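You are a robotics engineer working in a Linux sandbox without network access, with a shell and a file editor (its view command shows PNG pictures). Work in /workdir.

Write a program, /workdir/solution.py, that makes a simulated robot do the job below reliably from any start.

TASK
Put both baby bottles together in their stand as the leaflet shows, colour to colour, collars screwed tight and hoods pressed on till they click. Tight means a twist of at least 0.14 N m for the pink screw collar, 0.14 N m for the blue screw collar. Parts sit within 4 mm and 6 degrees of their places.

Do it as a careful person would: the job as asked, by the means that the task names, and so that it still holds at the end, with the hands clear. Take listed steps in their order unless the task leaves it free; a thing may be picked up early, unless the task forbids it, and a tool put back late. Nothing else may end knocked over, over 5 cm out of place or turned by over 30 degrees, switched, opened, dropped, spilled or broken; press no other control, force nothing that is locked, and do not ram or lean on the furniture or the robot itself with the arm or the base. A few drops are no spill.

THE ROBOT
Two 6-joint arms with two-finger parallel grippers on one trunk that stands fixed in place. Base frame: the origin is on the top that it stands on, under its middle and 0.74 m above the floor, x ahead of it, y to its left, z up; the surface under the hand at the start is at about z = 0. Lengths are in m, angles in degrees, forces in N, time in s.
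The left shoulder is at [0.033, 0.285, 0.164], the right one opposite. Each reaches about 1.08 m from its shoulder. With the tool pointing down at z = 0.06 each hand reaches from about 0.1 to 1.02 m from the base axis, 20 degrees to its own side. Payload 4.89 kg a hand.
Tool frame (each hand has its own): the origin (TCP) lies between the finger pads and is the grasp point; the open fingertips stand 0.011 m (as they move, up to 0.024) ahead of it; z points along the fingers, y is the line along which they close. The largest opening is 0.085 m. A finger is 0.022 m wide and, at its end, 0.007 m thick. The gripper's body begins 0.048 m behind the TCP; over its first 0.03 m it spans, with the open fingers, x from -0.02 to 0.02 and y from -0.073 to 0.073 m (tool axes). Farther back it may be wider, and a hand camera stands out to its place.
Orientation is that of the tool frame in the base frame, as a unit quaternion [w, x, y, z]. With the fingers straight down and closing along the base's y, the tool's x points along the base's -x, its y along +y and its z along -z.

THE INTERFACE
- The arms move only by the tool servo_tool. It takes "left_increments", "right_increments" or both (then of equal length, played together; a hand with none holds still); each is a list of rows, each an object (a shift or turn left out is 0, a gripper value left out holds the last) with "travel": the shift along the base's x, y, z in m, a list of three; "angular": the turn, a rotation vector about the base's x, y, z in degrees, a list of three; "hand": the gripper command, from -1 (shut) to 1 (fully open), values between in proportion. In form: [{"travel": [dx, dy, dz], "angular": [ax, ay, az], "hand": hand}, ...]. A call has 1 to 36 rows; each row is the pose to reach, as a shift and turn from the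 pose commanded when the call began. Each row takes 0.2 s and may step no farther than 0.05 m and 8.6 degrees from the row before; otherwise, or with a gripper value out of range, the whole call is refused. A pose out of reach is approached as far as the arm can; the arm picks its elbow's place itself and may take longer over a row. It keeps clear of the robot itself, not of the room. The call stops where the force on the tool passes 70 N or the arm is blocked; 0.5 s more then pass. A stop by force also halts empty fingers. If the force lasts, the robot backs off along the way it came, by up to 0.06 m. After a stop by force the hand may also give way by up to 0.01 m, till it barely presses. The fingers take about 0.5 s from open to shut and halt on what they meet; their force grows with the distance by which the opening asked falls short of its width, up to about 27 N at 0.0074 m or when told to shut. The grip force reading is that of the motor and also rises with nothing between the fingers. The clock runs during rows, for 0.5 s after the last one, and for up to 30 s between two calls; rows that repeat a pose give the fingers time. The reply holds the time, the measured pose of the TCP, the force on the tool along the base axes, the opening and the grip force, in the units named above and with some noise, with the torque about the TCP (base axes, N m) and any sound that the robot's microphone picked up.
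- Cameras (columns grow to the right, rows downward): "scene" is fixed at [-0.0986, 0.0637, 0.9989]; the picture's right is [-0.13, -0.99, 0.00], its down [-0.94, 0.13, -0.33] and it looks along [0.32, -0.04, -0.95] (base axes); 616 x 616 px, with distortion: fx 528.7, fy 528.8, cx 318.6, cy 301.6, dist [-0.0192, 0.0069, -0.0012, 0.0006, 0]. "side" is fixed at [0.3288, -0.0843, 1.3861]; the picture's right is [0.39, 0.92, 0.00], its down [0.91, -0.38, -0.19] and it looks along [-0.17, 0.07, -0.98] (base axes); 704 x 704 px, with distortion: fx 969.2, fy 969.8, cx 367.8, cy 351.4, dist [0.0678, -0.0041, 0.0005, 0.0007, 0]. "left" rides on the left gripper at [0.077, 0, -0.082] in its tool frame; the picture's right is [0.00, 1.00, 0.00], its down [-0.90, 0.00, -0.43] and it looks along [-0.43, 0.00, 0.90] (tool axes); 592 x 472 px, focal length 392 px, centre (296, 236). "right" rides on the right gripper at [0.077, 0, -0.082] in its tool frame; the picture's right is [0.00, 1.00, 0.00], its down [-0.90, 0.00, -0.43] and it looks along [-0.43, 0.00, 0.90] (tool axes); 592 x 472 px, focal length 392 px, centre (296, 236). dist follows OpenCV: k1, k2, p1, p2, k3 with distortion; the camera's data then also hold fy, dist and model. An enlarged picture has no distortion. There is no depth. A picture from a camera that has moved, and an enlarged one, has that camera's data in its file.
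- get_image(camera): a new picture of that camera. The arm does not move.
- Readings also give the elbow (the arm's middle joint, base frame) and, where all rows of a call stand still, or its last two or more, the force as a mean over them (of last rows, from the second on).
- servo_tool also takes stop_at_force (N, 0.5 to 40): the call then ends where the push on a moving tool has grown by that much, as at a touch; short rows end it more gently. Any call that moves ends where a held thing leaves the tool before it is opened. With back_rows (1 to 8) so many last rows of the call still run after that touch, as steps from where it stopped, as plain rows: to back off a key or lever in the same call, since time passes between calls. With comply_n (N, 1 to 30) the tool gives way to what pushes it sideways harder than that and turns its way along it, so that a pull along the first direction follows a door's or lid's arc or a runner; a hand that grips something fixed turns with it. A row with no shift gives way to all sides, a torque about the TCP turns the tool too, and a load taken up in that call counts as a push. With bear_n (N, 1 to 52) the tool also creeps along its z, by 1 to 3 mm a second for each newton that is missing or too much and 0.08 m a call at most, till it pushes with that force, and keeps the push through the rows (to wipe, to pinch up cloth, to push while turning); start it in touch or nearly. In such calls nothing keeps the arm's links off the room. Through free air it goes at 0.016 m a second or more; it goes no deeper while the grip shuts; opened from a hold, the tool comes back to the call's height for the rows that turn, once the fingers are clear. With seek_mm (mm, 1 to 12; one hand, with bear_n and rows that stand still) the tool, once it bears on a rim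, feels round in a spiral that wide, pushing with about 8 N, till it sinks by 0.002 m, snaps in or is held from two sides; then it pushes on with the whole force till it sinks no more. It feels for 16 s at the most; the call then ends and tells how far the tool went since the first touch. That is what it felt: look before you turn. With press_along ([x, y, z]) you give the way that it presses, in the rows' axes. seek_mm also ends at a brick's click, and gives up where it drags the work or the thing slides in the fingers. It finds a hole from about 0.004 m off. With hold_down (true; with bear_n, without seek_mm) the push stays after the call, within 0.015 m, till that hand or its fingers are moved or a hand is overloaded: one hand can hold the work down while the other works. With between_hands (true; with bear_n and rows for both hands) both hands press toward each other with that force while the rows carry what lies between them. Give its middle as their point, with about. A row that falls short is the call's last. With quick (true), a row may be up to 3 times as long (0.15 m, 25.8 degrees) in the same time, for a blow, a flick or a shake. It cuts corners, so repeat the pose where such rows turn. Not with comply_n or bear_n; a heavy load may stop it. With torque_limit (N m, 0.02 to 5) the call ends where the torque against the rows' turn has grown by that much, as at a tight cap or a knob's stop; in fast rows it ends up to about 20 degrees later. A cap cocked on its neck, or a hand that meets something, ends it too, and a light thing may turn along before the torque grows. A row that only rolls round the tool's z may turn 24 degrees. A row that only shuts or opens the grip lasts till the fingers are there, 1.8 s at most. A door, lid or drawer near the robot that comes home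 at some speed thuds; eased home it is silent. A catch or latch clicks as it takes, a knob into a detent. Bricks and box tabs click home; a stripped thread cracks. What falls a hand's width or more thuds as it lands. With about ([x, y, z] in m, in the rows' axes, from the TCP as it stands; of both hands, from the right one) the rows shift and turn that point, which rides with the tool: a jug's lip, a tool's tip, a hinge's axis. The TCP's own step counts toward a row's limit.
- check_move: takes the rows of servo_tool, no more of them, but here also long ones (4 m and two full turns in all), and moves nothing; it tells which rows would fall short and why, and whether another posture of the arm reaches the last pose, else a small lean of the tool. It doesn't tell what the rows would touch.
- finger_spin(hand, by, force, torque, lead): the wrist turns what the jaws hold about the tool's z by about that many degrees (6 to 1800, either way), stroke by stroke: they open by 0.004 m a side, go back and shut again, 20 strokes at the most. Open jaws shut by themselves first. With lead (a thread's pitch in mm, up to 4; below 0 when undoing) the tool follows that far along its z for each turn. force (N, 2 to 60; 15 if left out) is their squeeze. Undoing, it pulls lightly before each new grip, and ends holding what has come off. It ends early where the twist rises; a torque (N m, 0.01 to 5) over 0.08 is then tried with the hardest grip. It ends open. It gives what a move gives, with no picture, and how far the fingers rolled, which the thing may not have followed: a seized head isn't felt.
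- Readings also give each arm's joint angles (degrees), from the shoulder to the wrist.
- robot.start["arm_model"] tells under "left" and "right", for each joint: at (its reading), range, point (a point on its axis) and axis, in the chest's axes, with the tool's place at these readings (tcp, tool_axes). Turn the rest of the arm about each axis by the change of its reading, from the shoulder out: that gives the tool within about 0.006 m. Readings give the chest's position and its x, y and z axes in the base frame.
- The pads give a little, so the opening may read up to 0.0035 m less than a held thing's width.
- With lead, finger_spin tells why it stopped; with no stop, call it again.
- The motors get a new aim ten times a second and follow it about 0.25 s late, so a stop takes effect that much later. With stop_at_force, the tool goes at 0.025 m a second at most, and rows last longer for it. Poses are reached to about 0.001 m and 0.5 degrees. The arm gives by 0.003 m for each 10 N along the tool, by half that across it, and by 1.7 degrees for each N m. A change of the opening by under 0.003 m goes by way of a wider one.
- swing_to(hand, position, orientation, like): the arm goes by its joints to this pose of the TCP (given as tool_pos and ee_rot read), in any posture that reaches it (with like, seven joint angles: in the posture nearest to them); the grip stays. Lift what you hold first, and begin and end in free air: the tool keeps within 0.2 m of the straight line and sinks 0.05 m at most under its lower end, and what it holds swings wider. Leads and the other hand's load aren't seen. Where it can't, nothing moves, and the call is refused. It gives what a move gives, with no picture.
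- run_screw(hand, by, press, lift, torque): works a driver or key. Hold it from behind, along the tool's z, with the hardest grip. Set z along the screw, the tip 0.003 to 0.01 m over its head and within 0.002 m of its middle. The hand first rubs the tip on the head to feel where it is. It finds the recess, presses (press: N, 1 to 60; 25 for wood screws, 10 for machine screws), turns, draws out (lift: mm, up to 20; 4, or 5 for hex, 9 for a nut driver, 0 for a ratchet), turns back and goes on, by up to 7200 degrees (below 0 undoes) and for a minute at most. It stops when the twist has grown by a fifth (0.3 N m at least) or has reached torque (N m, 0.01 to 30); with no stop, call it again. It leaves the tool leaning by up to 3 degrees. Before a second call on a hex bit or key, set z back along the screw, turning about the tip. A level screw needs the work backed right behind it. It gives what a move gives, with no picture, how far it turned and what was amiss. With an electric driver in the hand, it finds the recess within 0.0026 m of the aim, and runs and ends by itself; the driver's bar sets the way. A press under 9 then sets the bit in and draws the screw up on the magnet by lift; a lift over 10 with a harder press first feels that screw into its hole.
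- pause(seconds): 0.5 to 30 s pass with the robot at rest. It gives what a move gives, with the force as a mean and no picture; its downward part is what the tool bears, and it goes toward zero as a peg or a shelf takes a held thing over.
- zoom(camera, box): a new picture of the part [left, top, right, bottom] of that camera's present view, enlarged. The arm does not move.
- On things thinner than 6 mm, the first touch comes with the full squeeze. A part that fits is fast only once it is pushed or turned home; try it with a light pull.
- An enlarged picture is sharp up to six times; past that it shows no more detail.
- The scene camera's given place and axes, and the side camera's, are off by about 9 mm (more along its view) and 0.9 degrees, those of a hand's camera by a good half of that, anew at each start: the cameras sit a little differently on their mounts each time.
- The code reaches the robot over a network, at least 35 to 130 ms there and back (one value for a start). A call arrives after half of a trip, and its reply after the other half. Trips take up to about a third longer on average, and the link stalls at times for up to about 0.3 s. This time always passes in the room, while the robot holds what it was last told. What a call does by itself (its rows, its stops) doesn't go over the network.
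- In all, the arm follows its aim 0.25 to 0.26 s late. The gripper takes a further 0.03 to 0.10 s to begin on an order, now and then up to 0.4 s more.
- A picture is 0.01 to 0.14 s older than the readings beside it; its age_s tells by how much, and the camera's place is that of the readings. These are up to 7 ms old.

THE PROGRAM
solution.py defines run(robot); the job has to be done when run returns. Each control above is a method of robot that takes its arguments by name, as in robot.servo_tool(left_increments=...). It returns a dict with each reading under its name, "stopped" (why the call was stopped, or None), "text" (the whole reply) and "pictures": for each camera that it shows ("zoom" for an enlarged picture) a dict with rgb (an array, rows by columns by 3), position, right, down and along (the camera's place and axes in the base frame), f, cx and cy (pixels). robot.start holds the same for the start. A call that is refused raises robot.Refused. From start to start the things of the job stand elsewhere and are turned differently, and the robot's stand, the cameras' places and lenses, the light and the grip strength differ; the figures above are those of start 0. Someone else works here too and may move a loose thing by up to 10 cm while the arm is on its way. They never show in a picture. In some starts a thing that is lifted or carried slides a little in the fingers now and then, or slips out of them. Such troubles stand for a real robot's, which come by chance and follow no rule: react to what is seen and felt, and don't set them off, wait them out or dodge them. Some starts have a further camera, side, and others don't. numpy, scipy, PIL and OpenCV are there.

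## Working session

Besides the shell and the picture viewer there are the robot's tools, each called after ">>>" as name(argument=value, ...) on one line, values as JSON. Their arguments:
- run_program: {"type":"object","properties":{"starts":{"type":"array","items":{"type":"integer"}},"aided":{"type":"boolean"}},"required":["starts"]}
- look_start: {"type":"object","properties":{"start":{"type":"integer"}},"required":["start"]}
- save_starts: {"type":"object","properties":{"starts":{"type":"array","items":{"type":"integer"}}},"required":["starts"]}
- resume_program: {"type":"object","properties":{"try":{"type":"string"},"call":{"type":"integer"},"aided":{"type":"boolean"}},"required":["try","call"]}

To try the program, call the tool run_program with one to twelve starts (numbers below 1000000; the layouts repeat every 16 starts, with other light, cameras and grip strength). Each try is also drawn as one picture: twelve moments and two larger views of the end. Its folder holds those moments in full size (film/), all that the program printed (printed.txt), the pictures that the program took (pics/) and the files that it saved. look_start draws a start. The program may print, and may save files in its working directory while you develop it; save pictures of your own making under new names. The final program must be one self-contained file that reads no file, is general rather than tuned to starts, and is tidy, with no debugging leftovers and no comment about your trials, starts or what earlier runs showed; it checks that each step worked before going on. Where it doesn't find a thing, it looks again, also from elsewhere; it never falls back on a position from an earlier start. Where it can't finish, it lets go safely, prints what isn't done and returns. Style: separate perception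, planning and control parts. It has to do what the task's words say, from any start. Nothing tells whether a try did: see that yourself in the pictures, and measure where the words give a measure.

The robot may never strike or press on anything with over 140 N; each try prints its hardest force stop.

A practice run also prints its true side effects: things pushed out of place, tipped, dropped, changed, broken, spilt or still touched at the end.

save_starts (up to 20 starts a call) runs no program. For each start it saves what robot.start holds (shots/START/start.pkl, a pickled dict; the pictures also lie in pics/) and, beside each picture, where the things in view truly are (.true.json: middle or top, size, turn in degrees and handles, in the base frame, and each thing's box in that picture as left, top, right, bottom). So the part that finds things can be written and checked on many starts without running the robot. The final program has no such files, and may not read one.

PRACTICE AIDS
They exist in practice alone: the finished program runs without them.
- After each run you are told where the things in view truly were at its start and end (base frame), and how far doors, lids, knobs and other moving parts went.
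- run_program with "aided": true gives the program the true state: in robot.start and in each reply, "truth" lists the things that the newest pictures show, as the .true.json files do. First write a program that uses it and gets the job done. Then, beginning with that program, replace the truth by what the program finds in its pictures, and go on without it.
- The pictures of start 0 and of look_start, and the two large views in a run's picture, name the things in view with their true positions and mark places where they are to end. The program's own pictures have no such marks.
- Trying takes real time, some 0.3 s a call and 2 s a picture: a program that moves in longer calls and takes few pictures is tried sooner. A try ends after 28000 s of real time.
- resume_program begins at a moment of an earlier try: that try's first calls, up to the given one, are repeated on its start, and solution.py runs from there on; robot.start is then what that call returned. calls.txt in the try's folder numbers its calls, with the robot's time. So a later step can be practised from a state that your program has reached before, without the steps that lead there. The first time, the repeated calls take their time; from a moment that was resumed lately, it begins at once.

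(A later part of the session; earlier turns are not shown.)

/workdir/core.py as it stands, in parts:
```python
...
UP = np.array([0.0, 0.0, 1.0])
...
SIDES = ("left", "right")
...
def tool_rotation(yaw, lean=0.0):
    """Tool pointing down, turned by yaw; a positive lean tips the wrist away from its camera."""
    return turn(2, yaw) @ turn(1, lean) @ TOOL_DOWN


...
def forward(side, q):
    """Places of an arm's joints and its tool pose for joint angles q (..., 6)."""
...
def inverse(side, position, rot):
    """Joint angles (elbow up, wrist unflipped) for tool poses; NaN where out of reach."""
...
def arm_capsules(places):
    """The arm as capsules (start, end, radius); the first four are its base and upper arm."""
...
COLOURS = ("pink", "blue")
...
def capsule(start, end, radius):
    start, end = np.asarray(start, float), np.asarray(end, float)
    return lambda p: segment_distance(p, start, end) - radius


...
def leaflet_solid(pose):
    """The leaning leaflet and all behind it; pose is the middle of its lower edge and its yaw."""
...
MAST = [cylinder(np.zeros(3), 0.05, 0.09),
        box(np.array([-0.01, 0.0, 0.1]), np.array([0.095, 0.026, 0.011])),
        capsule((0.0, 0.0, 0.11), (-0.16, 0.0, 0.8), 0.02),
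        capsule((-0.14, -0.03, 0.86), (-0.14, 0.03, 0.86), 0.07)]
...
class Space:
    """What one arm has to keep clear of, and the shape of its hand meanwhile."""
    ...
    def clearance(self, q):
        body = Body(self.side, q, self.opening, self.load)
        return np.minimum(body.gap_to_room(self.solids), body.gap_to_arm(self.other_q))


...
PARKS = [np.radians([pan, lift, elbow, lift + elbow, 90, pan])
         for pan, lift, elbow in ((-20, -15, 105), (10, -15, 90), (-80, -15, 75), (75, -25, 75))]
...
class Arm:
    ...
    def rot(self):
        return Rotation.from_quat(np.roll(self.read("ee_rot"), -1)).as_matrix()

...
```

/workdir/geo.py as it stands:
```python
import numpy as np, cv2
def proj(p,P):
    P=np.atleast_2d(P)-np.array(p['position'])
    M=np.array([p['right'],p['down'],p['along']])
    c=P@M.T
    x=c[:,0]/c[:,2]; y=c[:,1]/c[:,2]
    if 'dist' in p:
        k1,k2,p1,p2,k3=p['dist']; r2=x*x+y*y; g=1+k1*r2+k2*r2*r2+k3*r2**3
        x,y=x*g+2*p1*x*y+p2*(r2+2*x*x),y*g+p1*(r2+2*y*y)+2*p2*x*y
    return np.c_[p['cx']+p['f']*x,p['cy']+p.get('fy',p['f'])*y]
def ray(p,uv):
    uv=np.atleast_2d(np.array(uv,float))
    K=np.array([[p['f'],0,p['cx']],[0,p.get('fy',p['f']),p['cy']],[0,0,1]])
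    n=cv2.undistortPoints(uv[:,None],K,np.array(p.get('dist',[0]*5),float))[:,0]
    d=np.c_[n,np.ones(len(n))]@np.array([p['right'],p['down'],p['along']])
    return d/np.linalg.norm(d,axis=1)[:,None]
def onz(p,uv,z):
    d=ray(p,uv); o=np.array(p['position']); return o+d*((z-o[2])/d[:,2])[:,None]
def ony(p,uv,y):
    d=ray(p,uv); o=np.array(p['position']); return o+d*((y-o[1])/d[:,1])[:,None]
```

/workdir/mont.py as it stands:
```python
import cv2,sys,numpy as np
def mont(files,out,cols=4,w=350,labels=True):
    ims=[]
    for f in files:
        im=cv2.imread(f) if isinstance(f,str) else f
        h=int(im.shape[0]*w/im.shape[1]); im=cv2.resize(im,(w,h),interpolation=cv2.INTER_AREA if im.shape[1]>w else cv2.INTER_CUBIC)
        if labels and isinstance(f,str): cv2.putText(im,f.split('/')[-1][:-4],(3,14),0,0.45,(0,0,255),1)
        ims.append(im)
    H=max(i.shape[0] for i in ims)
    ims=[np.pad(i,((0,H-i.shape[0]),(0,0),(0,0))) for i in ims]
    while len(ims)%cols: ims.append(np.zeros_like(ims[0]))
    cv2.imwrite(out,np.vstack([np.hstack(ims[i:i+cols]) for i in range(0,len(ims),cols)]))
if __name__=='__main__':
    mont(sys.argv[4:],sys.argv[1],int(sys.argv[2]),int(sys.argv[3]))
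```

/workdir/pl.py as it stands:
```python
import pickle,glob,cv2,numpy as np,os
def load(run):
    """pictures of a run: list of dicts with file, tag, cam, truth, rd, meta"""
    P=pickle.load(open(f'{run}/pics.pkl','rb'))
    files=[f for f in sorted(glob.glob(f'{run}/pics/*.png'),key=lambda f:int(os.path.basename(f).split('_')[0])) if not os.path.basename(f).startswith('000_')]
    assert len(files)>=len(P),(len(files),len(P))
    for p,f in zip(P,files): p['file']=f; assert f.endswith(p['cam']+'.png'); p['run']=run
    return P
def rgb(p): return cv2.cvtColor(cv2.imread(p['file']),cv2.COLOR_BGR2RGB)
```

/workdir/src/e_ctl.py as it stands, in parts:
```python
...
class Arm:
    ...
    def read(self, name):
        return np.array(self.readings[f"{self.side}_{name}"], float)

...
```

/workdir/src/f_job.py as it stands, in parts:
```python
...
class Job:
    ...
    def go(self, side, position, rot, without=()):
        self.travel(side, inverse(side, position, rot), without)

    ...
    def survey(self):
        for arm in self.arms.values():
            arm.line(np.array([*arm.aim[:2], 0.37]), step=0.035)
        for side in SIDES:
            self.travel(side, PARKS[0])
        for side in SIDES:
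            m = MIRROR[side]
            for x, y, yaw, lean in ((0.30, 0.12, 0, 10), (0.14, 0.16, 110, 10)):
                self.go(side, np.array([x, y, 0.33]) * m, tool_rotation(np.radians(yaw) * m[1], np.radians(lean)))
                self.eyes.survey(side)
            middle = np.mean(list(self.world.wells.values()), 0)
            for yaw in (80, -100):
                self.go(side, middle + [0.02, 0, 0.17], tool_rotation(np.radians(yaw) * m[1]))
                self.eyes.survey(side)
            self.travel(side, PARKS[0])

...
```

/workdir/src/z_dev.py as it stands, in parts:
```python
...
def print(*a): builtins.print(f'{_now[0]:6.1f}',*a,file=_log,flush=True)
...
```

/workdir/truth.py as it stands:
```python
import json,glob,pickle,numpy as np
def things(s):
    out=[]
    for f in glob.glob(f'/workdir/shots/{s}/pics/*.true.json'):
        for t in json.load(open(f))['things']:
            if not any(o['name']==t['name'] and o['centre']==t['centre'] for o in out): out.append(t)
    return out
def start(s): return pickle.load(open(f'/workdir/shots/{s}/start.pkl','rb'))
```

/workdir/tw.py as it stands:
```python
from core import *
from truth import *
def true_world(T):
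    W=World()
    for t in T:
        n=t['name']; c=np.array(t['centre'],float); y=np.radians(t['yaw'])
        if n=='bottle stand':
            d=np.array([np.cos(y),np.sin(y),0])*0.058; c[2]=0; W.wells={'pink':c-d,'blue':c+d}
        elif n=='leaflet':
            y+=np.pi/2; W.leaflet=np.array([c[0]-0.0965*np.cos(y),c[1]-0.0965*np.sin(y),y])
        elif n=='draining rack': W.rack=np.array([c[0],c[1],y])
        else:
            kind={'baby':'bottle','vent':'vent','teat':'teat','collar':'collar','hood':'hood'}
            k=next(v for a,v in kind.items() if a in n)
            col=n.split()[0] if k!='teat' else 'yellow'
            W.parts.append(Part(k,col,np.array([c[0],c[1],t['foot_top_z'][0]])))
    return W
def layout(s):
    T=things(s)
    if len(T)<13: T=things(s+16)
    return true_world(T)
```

View /workdir/view/m.png

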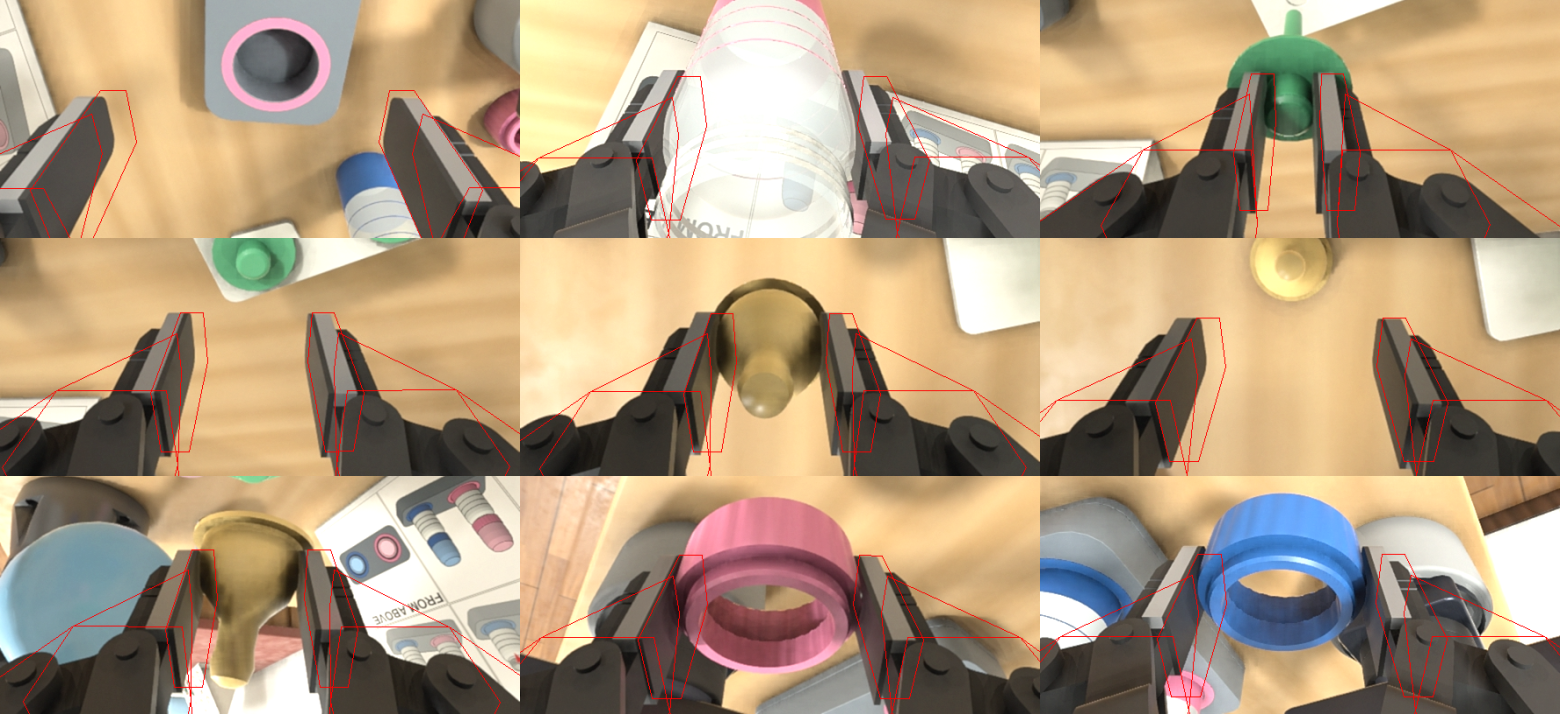

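```bash
cd /workdir && cat > cov.py <<'E'
from tw import *
np.set_printoptions(precision=3,suppress=True,linewidth=200)
CP=np.array([0.0769,0,-0.0816]); a=np.arctan2(0.431,0.902); CR=np.array([[0,1,0],[-np.cos(a),0,-np.sin(a)],[-np.sin(a),0,np.cos(a)]]).T
G=np.array([[x,y,0.02] for x in np.arange(-0.06,0.41,0.02) for y in np.arange(0.05,0.43,0.02) if np.hypot(x-0.06,y-0.42)>0.11 and np.hypot(x,y)>0.09 and (y<0.37 or x>0.15) and (x<0.32 or y>0.1)])
S=np.array([[x,y,0.036] for x in (0.11,0.16,0.22) for y in (-0.12,-0.06,0,0.08)])
L=np.array([[x,y,0] for x in (0.3,0.35,0.4) for y in (-0.05,0.05,0.15,0.25,0.33)])
def seen(pos,rot,q,P,r=0.03):
    o=pos+rot@CP; c=(P-o)@rot@CR; uv=c[:,:2]/c[:,2:]*392+[296,236]; m=r/c[:,2]*392
    ok=(c[:,2]>0)&(uv[:,0]>m)&(uv[:,0]<592-m)&(uv[:,1]>m)&(uv[:,1]<472-m)&~((uv[:,1]>300-m)&(abs(uv[:,0]-296)>150-m))
    T=o+(P-o)*np.linspace(0.1,1,20)[:,None,None]
    for s in [capsule(*k) for k in arm_capsules(forward('left',q))[:6]]+MAST: ok&=s(T).min(0)>0.012
    d=np.linalg.norm(P-o,axis=1); ob=np.degrees(np.arccos((o[2]-P[:,2])/d))
    return ok&(d<0.62)&(ob<52),ob
C=[]
sp=Space('left',[leaflet_solid((0.29,y,0)) for y in (-0.2,0.15)],PARKS[0])
for x,y,z,yaw,lean in itertools.product((0.1,0.16,0.22,0.28,0.34),(0.08,0.14,0.2,0.26),(0.36,),range(-180,180,30),(-20,-10,0,10)):
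    pos=np.array([x,y,z]); rot=tool_rotation(np.radians(yaw),np.radians(lean)); q=inverse('left',pos,rot)
    if not np.all(np.isfinite(q)) or sp.clearance(q)<0.03 or abs(q[5])>2.3: continue
    ok,ob=seen(pos,rot,q,G); C.append(((x,y,z,yaw,lean),ok,ok&(ob>15),seen(pos,rot,q,S,0.04)[0].mean(),seen(pos,rot,q,L,0.01)[0].mean(),q))
print(len(C),len(G))
OK=np.array([c[1] for c in C]).astype(int); OB=np.array([c[2] for c in C]).astype(int); SS=np.array([c[3] for c in C]); LL=np.array([c[4] for c in C]); Q=np.array([c[5] for c in C])
rng=np.random.default_rng(0); res={}
for n in (3,):
  for t in range(60):
    ch=list(rng.integers(len(C),size=n))
    for it in range(4*n):
        k=it%n; rest=ch[:k]+ch[k+1:]
        a_=OK[rest].sum(0)+OK; b_=OB[rest].sum(0)+OB
        sc=3*(a_>=1).mean(1)+(a_>=2).mean(1)+(b_>=1).mean(1)+0.3*np.maximum(SS[rest].max(),SS)+0.1*(SS[rest].sum()+SS)+0.4*np.maximum(LL[rest].max(),LL)
        ch[k]=sc.argmax()
    a_=OK[ch].sum(0)
    res[tuple(sorted(ch))]=(sc.max(),(a_>=1).mean(),(a_>=2).mean(),(OB[ch].sum(0)>=1).mean(),SS[sorted(ch)],LL[sorted(ch)])
for ch,v in sorted(res.items(),key=lambda kv:-kv[1][0])[:6]: print([C[i][0] for i in ch],np.array(v[:4]),v[4],v[5],np.degrees(Q[list(ch),5]).round(),np.degrees(Q[list(ch),0]).round())
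E
timeout 500 python3 cov.py
```

```text
632 377
[(0.1, 0.08, 0.36, 30, 10), (0.1, 0.08, 0.36, 60, 0), (0.28, 0.08, 0.36, 90, 10)] [5.872 1.    0.939 1.   ] [1.    0.583 0.75 ] [0.8   0.933 1.   ] [ 82. 120. 123.] [52. 60. 32.]
[(0.1, 0.08, 0.36, 30, 10), (0.16, 0.08, 0.36, 60, 0), (0.16, 0.26, 0.36, -90, 10)] [5.872 0.997 0.971 0.992] [1.    0.417 0.75 ] [0.8 1.  0.8] [ 82. 111. -62.] [52. 51. 27.]
[(0.16, 0.08, 0.36, 60, 0), (0.16, 0.14, 0.36, -180, 10), (0.16, 0.2, 0.36, -30, -10)] [5.867 0.997 0.944 0.997] [0.417 1.    0.917] [1.    0.333 1.   ] [ 111. -130.    2.] [51. 50. 32.]
[(0.16, 0.08, 0.36, 60, 0), (0.16, 0.14, 0.36, 60, 0), (0.16, 0.2, 0.36, -90, 0)] [5.824 0.997 0.968 0.997] [0.417 0.25  1.   ] [1.    0.933 0.733] [111. 104. -58.] [51. 44. 32.]
[(0.16, 0.08, 0.36, 60, 0), (0.16, 0.14, 0.36, 60, 10), (0.16, 0.2, 0.36, -90, -10)] [5.822 0.997 0.95  0.997] [0.417 0.417 1.   ] [1.  1.  0.6] [111.  94. -70.] [51. 34. 20.]
[(0.1, 0.08, 0.36, 60, 0), (0.1, 0.14, 0.36, 30, 0), (0.16, 0.14, 0.36, -90, 0)] [5.816 0.992 0.931 0.992] [0.583 0.583 1.   ] [0.933 1.    0.8  ] [120.  84. -46.] [60. 54. 44.]
```

```bash
cd /workdir && python3 - <<'E'
s=open('src/f_job.py').read()
s=s.replace("""            for x, y, yaw, lean in ((0.30, 0.12, 0, 10), (0.14, 0.16, 110, 10)):
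                self.go(side, np.array([x, y, 0.33]) * m,""","""            for x, y, yaw, lean in ((0.16, 0.08, 60, 0), (0.1, 0.08, 30, 10), (0.16, 0.26, -90, 10)):
                self.go(side, np.array([x, y, 0.36]) * m,""").replace("for yaw in (80, -100):","for yaw in (-100, 80):")
open('src/f_job.py','w').write(s)
E
echo "

Job.run=Job.survey" > src/x11.py; ./build.sh src/a_head.py src/b_kin.py src/b2_parts.py src/c_aided.py src/d_plan.py src/e_ctl.py src/f_job.py src/x11.py src/z_dev.py
```

```text
(no output)
```

>>> run_program(starts=[0,5,6,7], aided=true)

```text
start 0: the program ran to its end; ended at 57 s after 28 calls; force stops 0; side effects: none; picture: runs/018_start0/film.png
truly, at the start (base frame, m): bottle stand middle [0.138, -0.039, 0.018], turned -92.0 degrees; pink baby bottle middle [0.231, -0.214, 0.061], turned -66.0 degrees; green vent tube middle [0.267, 0.249, 0.058], turned -98.0 degrees; bottle teat middle [0.009, 0.212, 0.024], turned -121.0 degrees; blue baby bottle middle [0.259, 0.091, 0.061], turned -78.0 degrees; green vent tube middle [0.256, 0.174, 0.058], turned -98.0 degrees; bottle teat middle [0.085, 0.199, 0.024], turned -88.0 degrees; pink screw collar middle [0.1, 0.121, 0.013], turned -85.0 degrees; pink bottle hood middle [0.113, -0.205, 0.026], turned -116.0 degrees; blue screw collar middle [0.006, -0.166, 0.013], turned -107.0 degrees; blue bottle hood middle [0.329, -0.222, 0.026], turned -83.0 degrees; leaflet middle [0.439, 0.058, 0.133], turned -84.0 degrees; draining rack middle [0.261, 0.212, 0.039], turned -98.0 degrees
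truly, at the end (base frame, m): bottle stand middle [0.138, -0.039, 0.018], turned -92.0 degrees; pink baby bottle middle [0.231, -0.214, 0.061], turned -66.0 degrees; green vent tube middle [0.267, 0.249, 0.058], turned -98.0 degrees; bottle teat middle [0.009, 0.212, 0.024], turned -121.0 degrees; blue baby bottle middle [0.259, 0.091, 0.061], turned -78.0 degrees; green vent tube middle [0.256, 0.174, 0.058], turned -98.0 degrees; bottle teat middle [0.085, 0.199, 0.024], turned -88.0 degrees; pink screw collar middle [0.1, 0.121, 0.013], turned -85.0 degrees; pink bottle hood middle [0.113, -0.205, 0.026], turned -116.0 degrees; blue screw collar middle [0.006, -0.166, 0.013], turned -107.0 degrees; blue bottle hood middle [0.329, -0.222, 0.026], turned -83.0 degrees; draining rack middle [0.261, 0.212, 0.039], turned -98.0 degrees; leaflet middle [0.439, 0.058, 0.133], turned -84.0 degrees

start 5: the program ran to its end; ended at 56 s after 28 calls; force stops 0; side effects: none; picture: runs/018_start5/film.png
truly, at the start (base frame, m): bottle stand middle [0.191, -0.016, 0.018], turned -87.0 degrees; pink baby bottle middle [0.218, -0.186, 0.061], turned -82.0 degrees; green vent tube middle [0.267, 0.253, 0.058], turned -96.0 degrees; bottle teat middle [0.123, 0.244, 0.024], turned -95.0 degrees; blue baby bottle middle [0.075, 0.128, 0.061], turned -66.0 degrees; green vent tube middle [0.259, 0.178, 0.058], turned -96.0 degrees; bottle teat middle [0.17, 0.319, 0.024], turned -92.0 degrees; pink screw collar middle [-0.013, 0.191, 0.013], turned -82.0 degrees; pink bottle hood middle [0.085, -0.222, 0.026], turned -62.0 degrees; blue screw collar middle [0.064, -0.127, 0.013], turned -99.0 degrees; blue bottle hood middle [0.253, -0.289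, 0.026], turned -70.0 degrees; leaflet middle [0.446, 0.034, 0.133], turned -92.0 degrees; draining rack middle [0.263, 0.215, 0.039], turned -96.0 degrees
truly, at the end (base frame, m): bottle stand middle [0.191, -0.016, 0.018], turned -87.0 degrees; pink baby bottle middle [0.218, -0.186, 0.061], turned -82.0 degrees; green vent tube middle [0.267, 0.253, 0.058], turned -96.0 degrees; bottle teat middle [0.123, 0.244, 0.024], turned -95.0 degrees; blue baby bottle middle [0.075, 0.128, 0.061], turned -66.0 degrees; green vent tube middle [0.259, 0.178, 0.058], turned -96.0 degrees; bottle teat middle [0.17, 0.319, 0.024], turned -92.0 degrees; pink screw collar middle [-0.013, 0.191, 0.013], turned -82.0 degrees; pink bottle hood middle [0.085, -0.222, 0.026], turned -62.0 degrees; blue screw collar middle [0.064, -0.127, 0.013], turned -99.0 degrees; blue bottle hood middle [0.253, -0.289, 0.026], turned -70.0 degrees; draining rack middle [0.263, 0.215, 0.039], turned -96.0 degrees

start 6: the program ran to its end; ended at 56 s after 28 calls; force stops 0; side effects: none; picture: runs/018_start6/film.png
truly, at the start (base frame, m): bottle stand middle [0.178, -0.058, 0.018], turned -99.0 degrees; pink baby bottle middle [0.353, -0.211, 0.061], turned -103.0 degrees; green vent tube middle [0.303, 0.207, 0.058], turned -78.0 degrees; bottle teat middle [-0.005, 0.266, 0.024], turned -61.0 degrees; blue baby bottle middle [0.186, 0.184, 0.061], turned -129.0 degrees; green vent tube middle [0.318, 0.132, 0.058], turned -78.0 degrees; bottle teat middle [0.21, 0.276, 0.024], turned -105.0 degrees; pink screw collar middle [0.055, 0.099, 0.013], turned -111.0 degrees; pink bottle hood middle [0.098, -0.257, 0.026], turned -107.0 degrees; blue screw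 collar middle [0.031, -0.098, 0.013], turned -101.0 degrees; blue bottle hood middle [0.248, -0.281, 0.026], turned -63.0 degrees; leaflet middle [0.478, 0.085, 0.133], turned -90.0 degrees; draining rack middle [0.311, 0.17, 0.039], turned -78.0 degrees
truly, at the end (base frame, m): bottle stand middle [0.178, -0.058, 0.018], turned -99.0 degrees; pink baby bottle middle [0.353, -0.211, 0.061], turned -103.0 degrees; green vent tube middle [0.303, 0.207, 0.058], turned -78.0 degrees; bottle teat middle [-0.005, 0.266, 0.024], turned -61.0 degrees; blue baby bottle middle [0.186, 0.184, 0.061], turned -129.0 degrees; green vent tube middle [0.318, 0.132, 0.058], turned -78.0 degrees; bottle teat middle [0.21, 0.276, 0.024], turned -105.0 degrees; pink screw collar middle [0.055, 0.099, 0.013], turned -111.0 degrees; pink bottle hood middle [0.098, -0.257, 0.026], turned -107.0 degrees; blue screw collar middle [0.031, -0.098, 0.013], turned -101.0 degrees; blue bottle hood middle [0.248, -0.281, 0.026], turned -63.0 degrees; leaflet middle [0.478, 0.085, 0.133], turned -90.0 degrees; draining rack middle [0.311, 0.17, 0.039], turned -78.0 degrees

start 7: the program ran to its end; ended at 55 s after 28 calls; force stops 0; side effects: none; picture: runs/018_start7/film.png
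truly, at the start (base frame, m): bottle stand middle [0.153, -0.065, 0.018], turned -64.0 degrees; pink baby bottle middle [0.212, -0.239, 0.061], turned -118.0 degrees; green vent tube middle [0.228, 0.338, 0.058], turned -79.0 degrees; bottle teat middle [-0.008, 0.267, 0.024], turned -89.0 degrees; blue baby bottle middle [0.235, 0.142, 0.061], turned -68.0 degrees; green vent tube middle [0.243, 0.263, 0.058], turned -79.0 degrees; bottle teat middle [0.074, 0.208, 0.024], turned -68.0 degrees; pink screw collar middle [-0.007, 0.177, 0.013], turned -115.0 degrees; pink bottle hood middle [0.07, -0.242, 0.026], turned -110.0 degrees; blue screw collar middle [-0.006, -0.132, 0.013], turned -103.0 degrees; blue bottle hood middle [0.229, -0.366, 0.026], turned -112.0 degrees; leaflet middle [0.405, -0.076, 0.133], turned -90.0 degrees; draining rack middle [0.235, 0.3, 0.039], turned -79.0 degrees
truly, at the end (base frame, m): bottle stand middle [0.153, -0.065, 0.018], turned -64.0 degrees; pink baby bottle middle [0.212, -0.239, 0.061], turned -118.0 degrees; green vent tube middle [0.228, 0.338, 0.058], turned -79.0 degrees; bottle teat middle [-0.008, 0.267, 0.024], turned -89.0 degrees; blue baby bottle middle [0.235, 0.142, 0.061], turned -68.0 degrees; green vent tube middle [0.243, 0.263, 0.058], turned -79.0 degrees; bottle teat middle [0.074, 0.208, 0.024], turned -68.0 degrees; pink screw collar middle [-0.007, 0.177, 0.013], turned -115.0 degrees; pink bottle hood middle [0.07, -0.242, 0.026], turned -110.0 degrees; blue screw collar middle [-0.006, -0.132, 0.013], turned -103.0 degrees; blue bottle hood middle [0.229, -0.366, 0.026], turned -112.0 degrees; draining rack middle [0.235, 0.3, 0.039], turned -79.0 degrees; leaflet middle [0.405, -0.076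, 0.133], turned -90.0 degrees
```

```bash
cd /workdir; for d in $(ls -d runs/* | tail -4); do echo $d; cut -c1-200 $d/log.txt; done
```

```text
runs/018_start0
  56.5 real 67.97913813591003 cpu 0.932667971
runs/018_start5
  56.2 real 67.55247735977173 cpu 0.907258221
runs/018_start6
  55.5 real 65.96429896354675 cpu 0.912167714
runs/018_start7
  55.4 real 67.53290677070618 cpu 1.013460694
```

```bash
cd /workdir && for d in runs/018*; do echo $d $(stat -c '%w|%y' $d/log.txt | sed 's/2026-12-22 //g') $(stat -c %y $d/film.png); done; ls -la --time-style=full-iso runs/018_start5/pics | sed -n '4,30p' | grep png | cut -c30-; python3 mont.py view/m.png 4 400 $(for s in 0 5 6 7; do ls runs/018_start$s/pics/*.png | grep -v 000_ | sed -n '1p;2p;3p;6p'; done)
```

```text
runs/018_start0 05:24:29.215409823 +0000|05:25:37.279406766 +0000 1970-01-01 00:00:00.000000000 +0000
runs/018_start5 05:24:29.467409811 +0000|05:25:37.111406774 +0000 1970-01-01 00:00:00.000000000 +0000
runs/018_start6 05:24:30.111409783 +0000|05:25:36.153067915 +0000 1970-01-01 00:00:00.000000000 +0000
runs/018_start7 05:24:30.479409766 +0000|05:25:38.091406730 +0000 1970-01-01 00:00:00.000000000 +0000
37 1970-01-01 00:00:00.000000000 +0000 000_left.png
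41 1970-01-01 00:00:00.000000000 +0000 000_right.png
29 1970-01-01 00:00:00.000000000 +0000 000_scene.png
30 1970-01-01 00:00:00.000000000 +0000 000_side.png
51 1970-01-01 00:00:00.000000000 +0000 007_left.png
00 1970-01-01 00:00:00.000000000 +0000 010_left.png
60 1970-01-01 00:00:00.000000000 +0000 012_left.png
70 1970-01-01 00:00:00.000000000 +0000 015_left.png
09 1970-01-01 00:00:00.000000000 +0000 019_left.png
45 1970-01-01 00:00:00.000000000 +0000 023_right.png
41 1970-01-01 00:00:00.000000000 +0000 025_right.png
07 1970-01-01 00:00:00.000000000 +0000 028_right.png
85 1970-01-01 00:00:00.000000000 +0000 030_right.png
```

View /workdir/view/m.png

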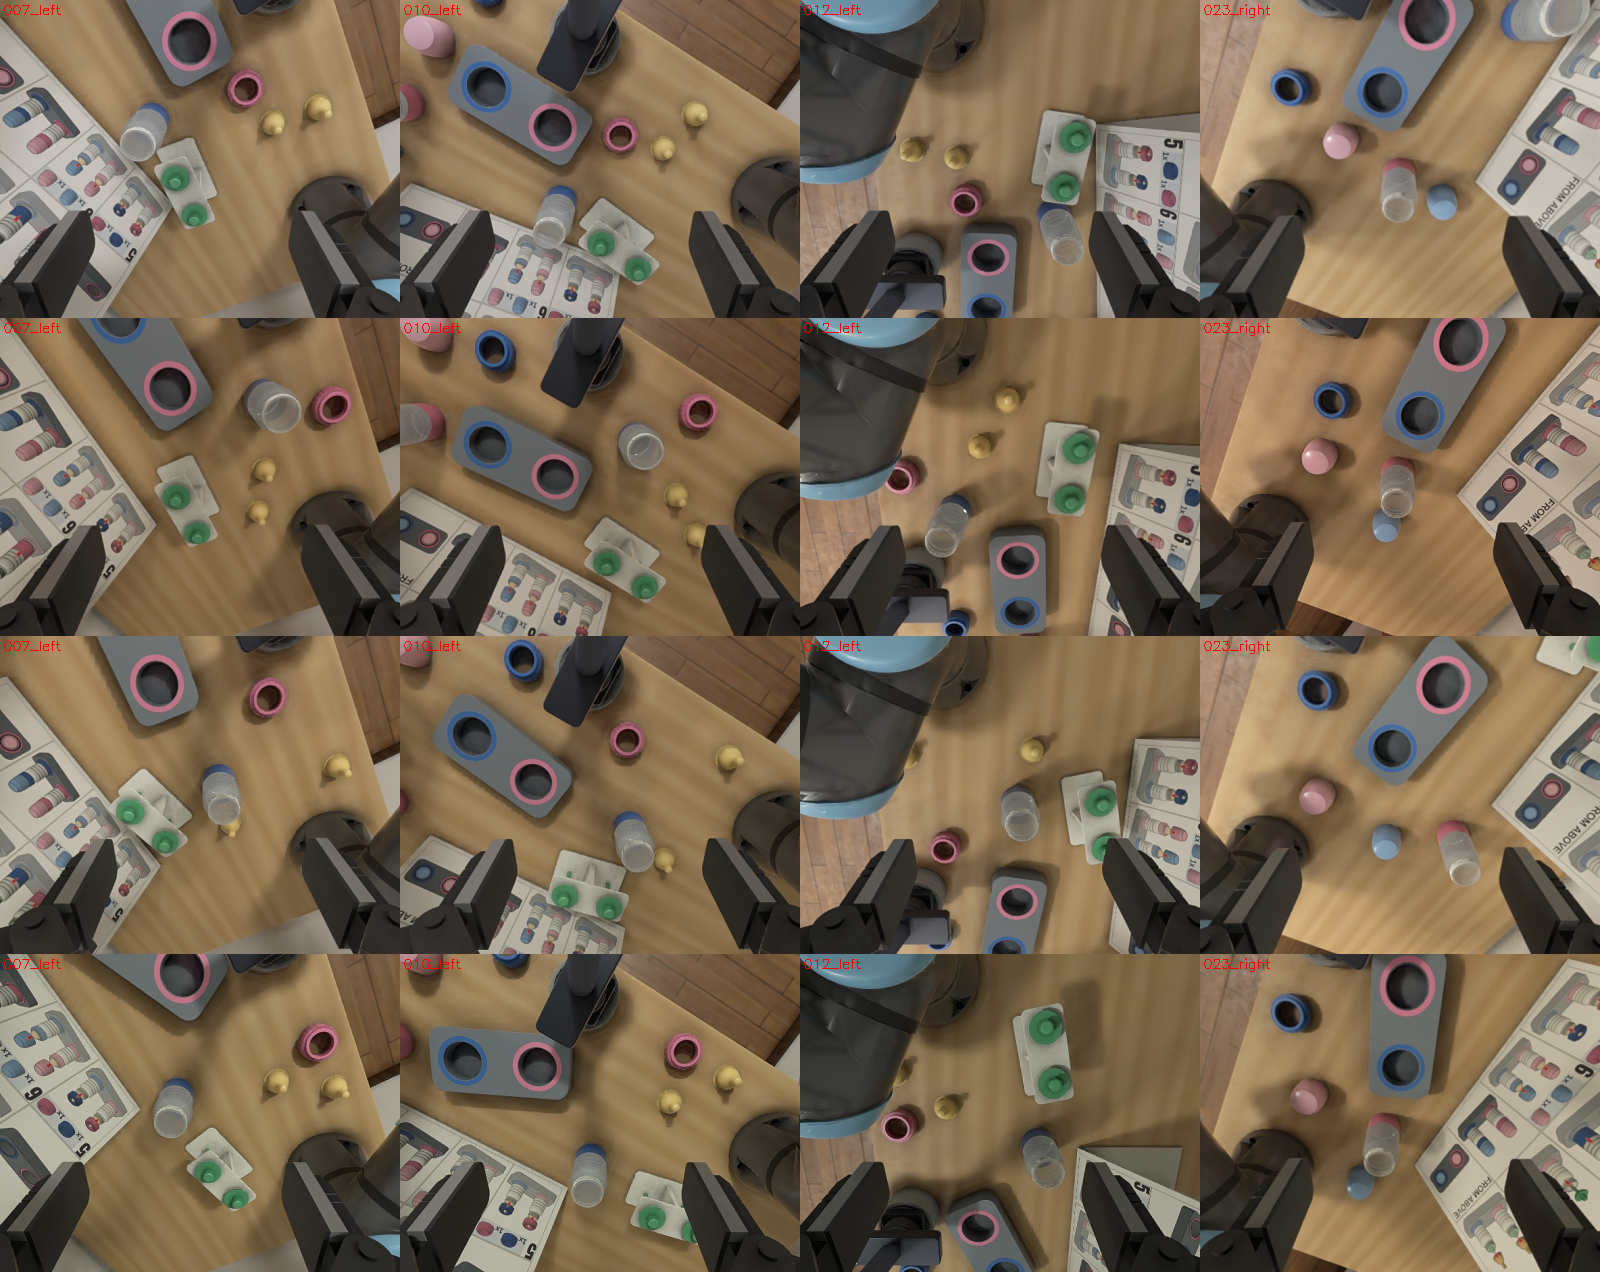

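```bash
cd /workdir && cat > cs.py <<'E'
from tw import *
from pl import *
from geo import *
np.set_printoptions(precision=2,suppress=True,linewidth=200)
def feat(im):
    l=np.log(cv2.GaussianBlur(im,(0,0),1).astype(np.float32)+10)
    return np.dstack([l.mean(2),l[...,0]-l[...,1],l[...,1]-l[...,2]])
ims=[]
for run in ['runs/017_start3','runs/015_start1']+sorted(glob.glob('runs/018*')):
    P=load(run)
    for side in SIDES:
        D={}
        for p in [p for p in P if p['cam']==side and p['tag']=='survey']:
            F=feat(rgb(p)); m=p['meta'][side]; W=true_world(p['truth'])
            pts=[(q.name,q.foot+UP*{'bottle':0.012,'vent':0.075,'teat':0.018,'collar':0.02,'hood':0.03}[q.kind],q.kind) for q in W.parts if q.kind in('teat','hood','vent')]
            pts+=[('stand',(W.wells['pink']+W.wells['blue'])/2+0.036*UP,0)]+[('ring'+c,W.wells[c]+[0.036,0,0.036],0) for c in COLOURS]
            for n,x,k in pts:
                u,v=np.int32(proj(m,x)[0])
                if 10<u<582 and 10<v<300: D.setdefault(n,[]).append(np.median(F[v-2:v+3,u-2:u+3].reshape(-1,3),0))
            D.setdefault('med',[]).append(np.median(F[:300].reshape(-1,3),0))
        print(run[-6:],side[0],' '.join(f"{k[:7]}{np.median(v,0)[1:]}" for k,v in sorted(D.items())))
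for run,i in (('runs/018_start5',2),('runs/018_start7',2),('runs/017_start3',33)):
    p=load(run)[i]; F=feat(rgb(p)); 
    ims+=[cv2.imread(p['file'])]+[cv2.cvtColor(np.uint8(np.clip(128+500*(F[...,k]-np.median(F[:300,:,k])),0,255)),cv2.COLOR_GRAY2BGR) for k in (1,2)]
from mont import mont
mont(ims,'view/m.png',3,500)
E
python3 cs.py
```

```text
start3 l green v[-0.56  0.35] med[0.17 0.31] ringblu[-0.05 -0.03] ringpin[ 0.05 -0.03] stand[-0.05 -0.01] yellow [0.13 0.43]
start3 r blue ho[-0.18 -0.13] med[0.16 0.26] pink ho[ 0.23 -0.03] ringblu[-0.07 -0.03] ringpin[-0.06 -0.02] stand[-0.06 -0.01]
start1 l green v[-0.56  0.33] med[0.12 0.28] ringblu[-0.45 -0.36] ringpin[ 0.41 -0.13] stand[-0.09 -0.01] yellow [0.12 0.49]
start1 r blue ho[-0.16 -0.13] med[0.13 0.21] pink ho[ 0.22 -0.05] ringblu[-0.17 -0.15] ringpin[-0.06 -0.07] stand[-0.08 -0.04]
start0 l green v[-0.49  0.3 ] med[0.16 0.24] pink ho[ 0.2  -0.08] ringblu[-0.41 -0.39] ringpin[ 0.43 -0.17] stand[-0.05 -0.04] yellow [0.15 0.42]
start0 r blue ho[-0.17 -0.14] med[0.16 0.23] pink ho[ 0.21 -0.06] ringblu[-0.23 -0.27] ringpin[ 0.32 -0.13] stand[-0.05 -0.03] yellow [0.13 0.37]
start5 l green v[-0.46  0.34] med[0.2  0.29] pink ho[ 0.25 -0.03] ringblu[-0.13 -0.13] ringpin[ 0.13 -0.03] stand[-0.02  0.01] yellow [0.2 0.5]
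start5 r blue ho[-0.13 -0.11] med[0.23 0.26] pink ho[ 0.29 -0.02] ringblu[-0.19 -0.23] ringpin[ 0.45 -0.1 ] stand[0.02 0.01]
start6 l green v[-0.5   0.33] med[0.18 0.3 ] ringblu[-0.11 -0.11] ringpin[ 0.13 -0.04] stand[-0.04  0.  ] yellow [0.16 0.47]
start6 r blue ho[-0.18 -0.12] med[0.18 0.29] pink ho[ 0.25 -0.02] ringblu[-0.38 -0.34] ringpin[ 0.44 -0.13] stand[-0.04  0.  ]
start7 l green v[-0.52  0.35] med[0.17 0.33] ringblu[-0.11 -0.06] ringpin[ 0.04 -0.03] stand[-0.06  0.01] yellow [0.13 0.47]
start7 r blue ho[-0.15 -0.08] med[0.18 0.22] pink ho[0.27 0.  ] ringblu[-0.35 -0.29] ringpin[ 0.45 -0.09] stand[-0.03  0.03] yellow [0.17 0.49]
```

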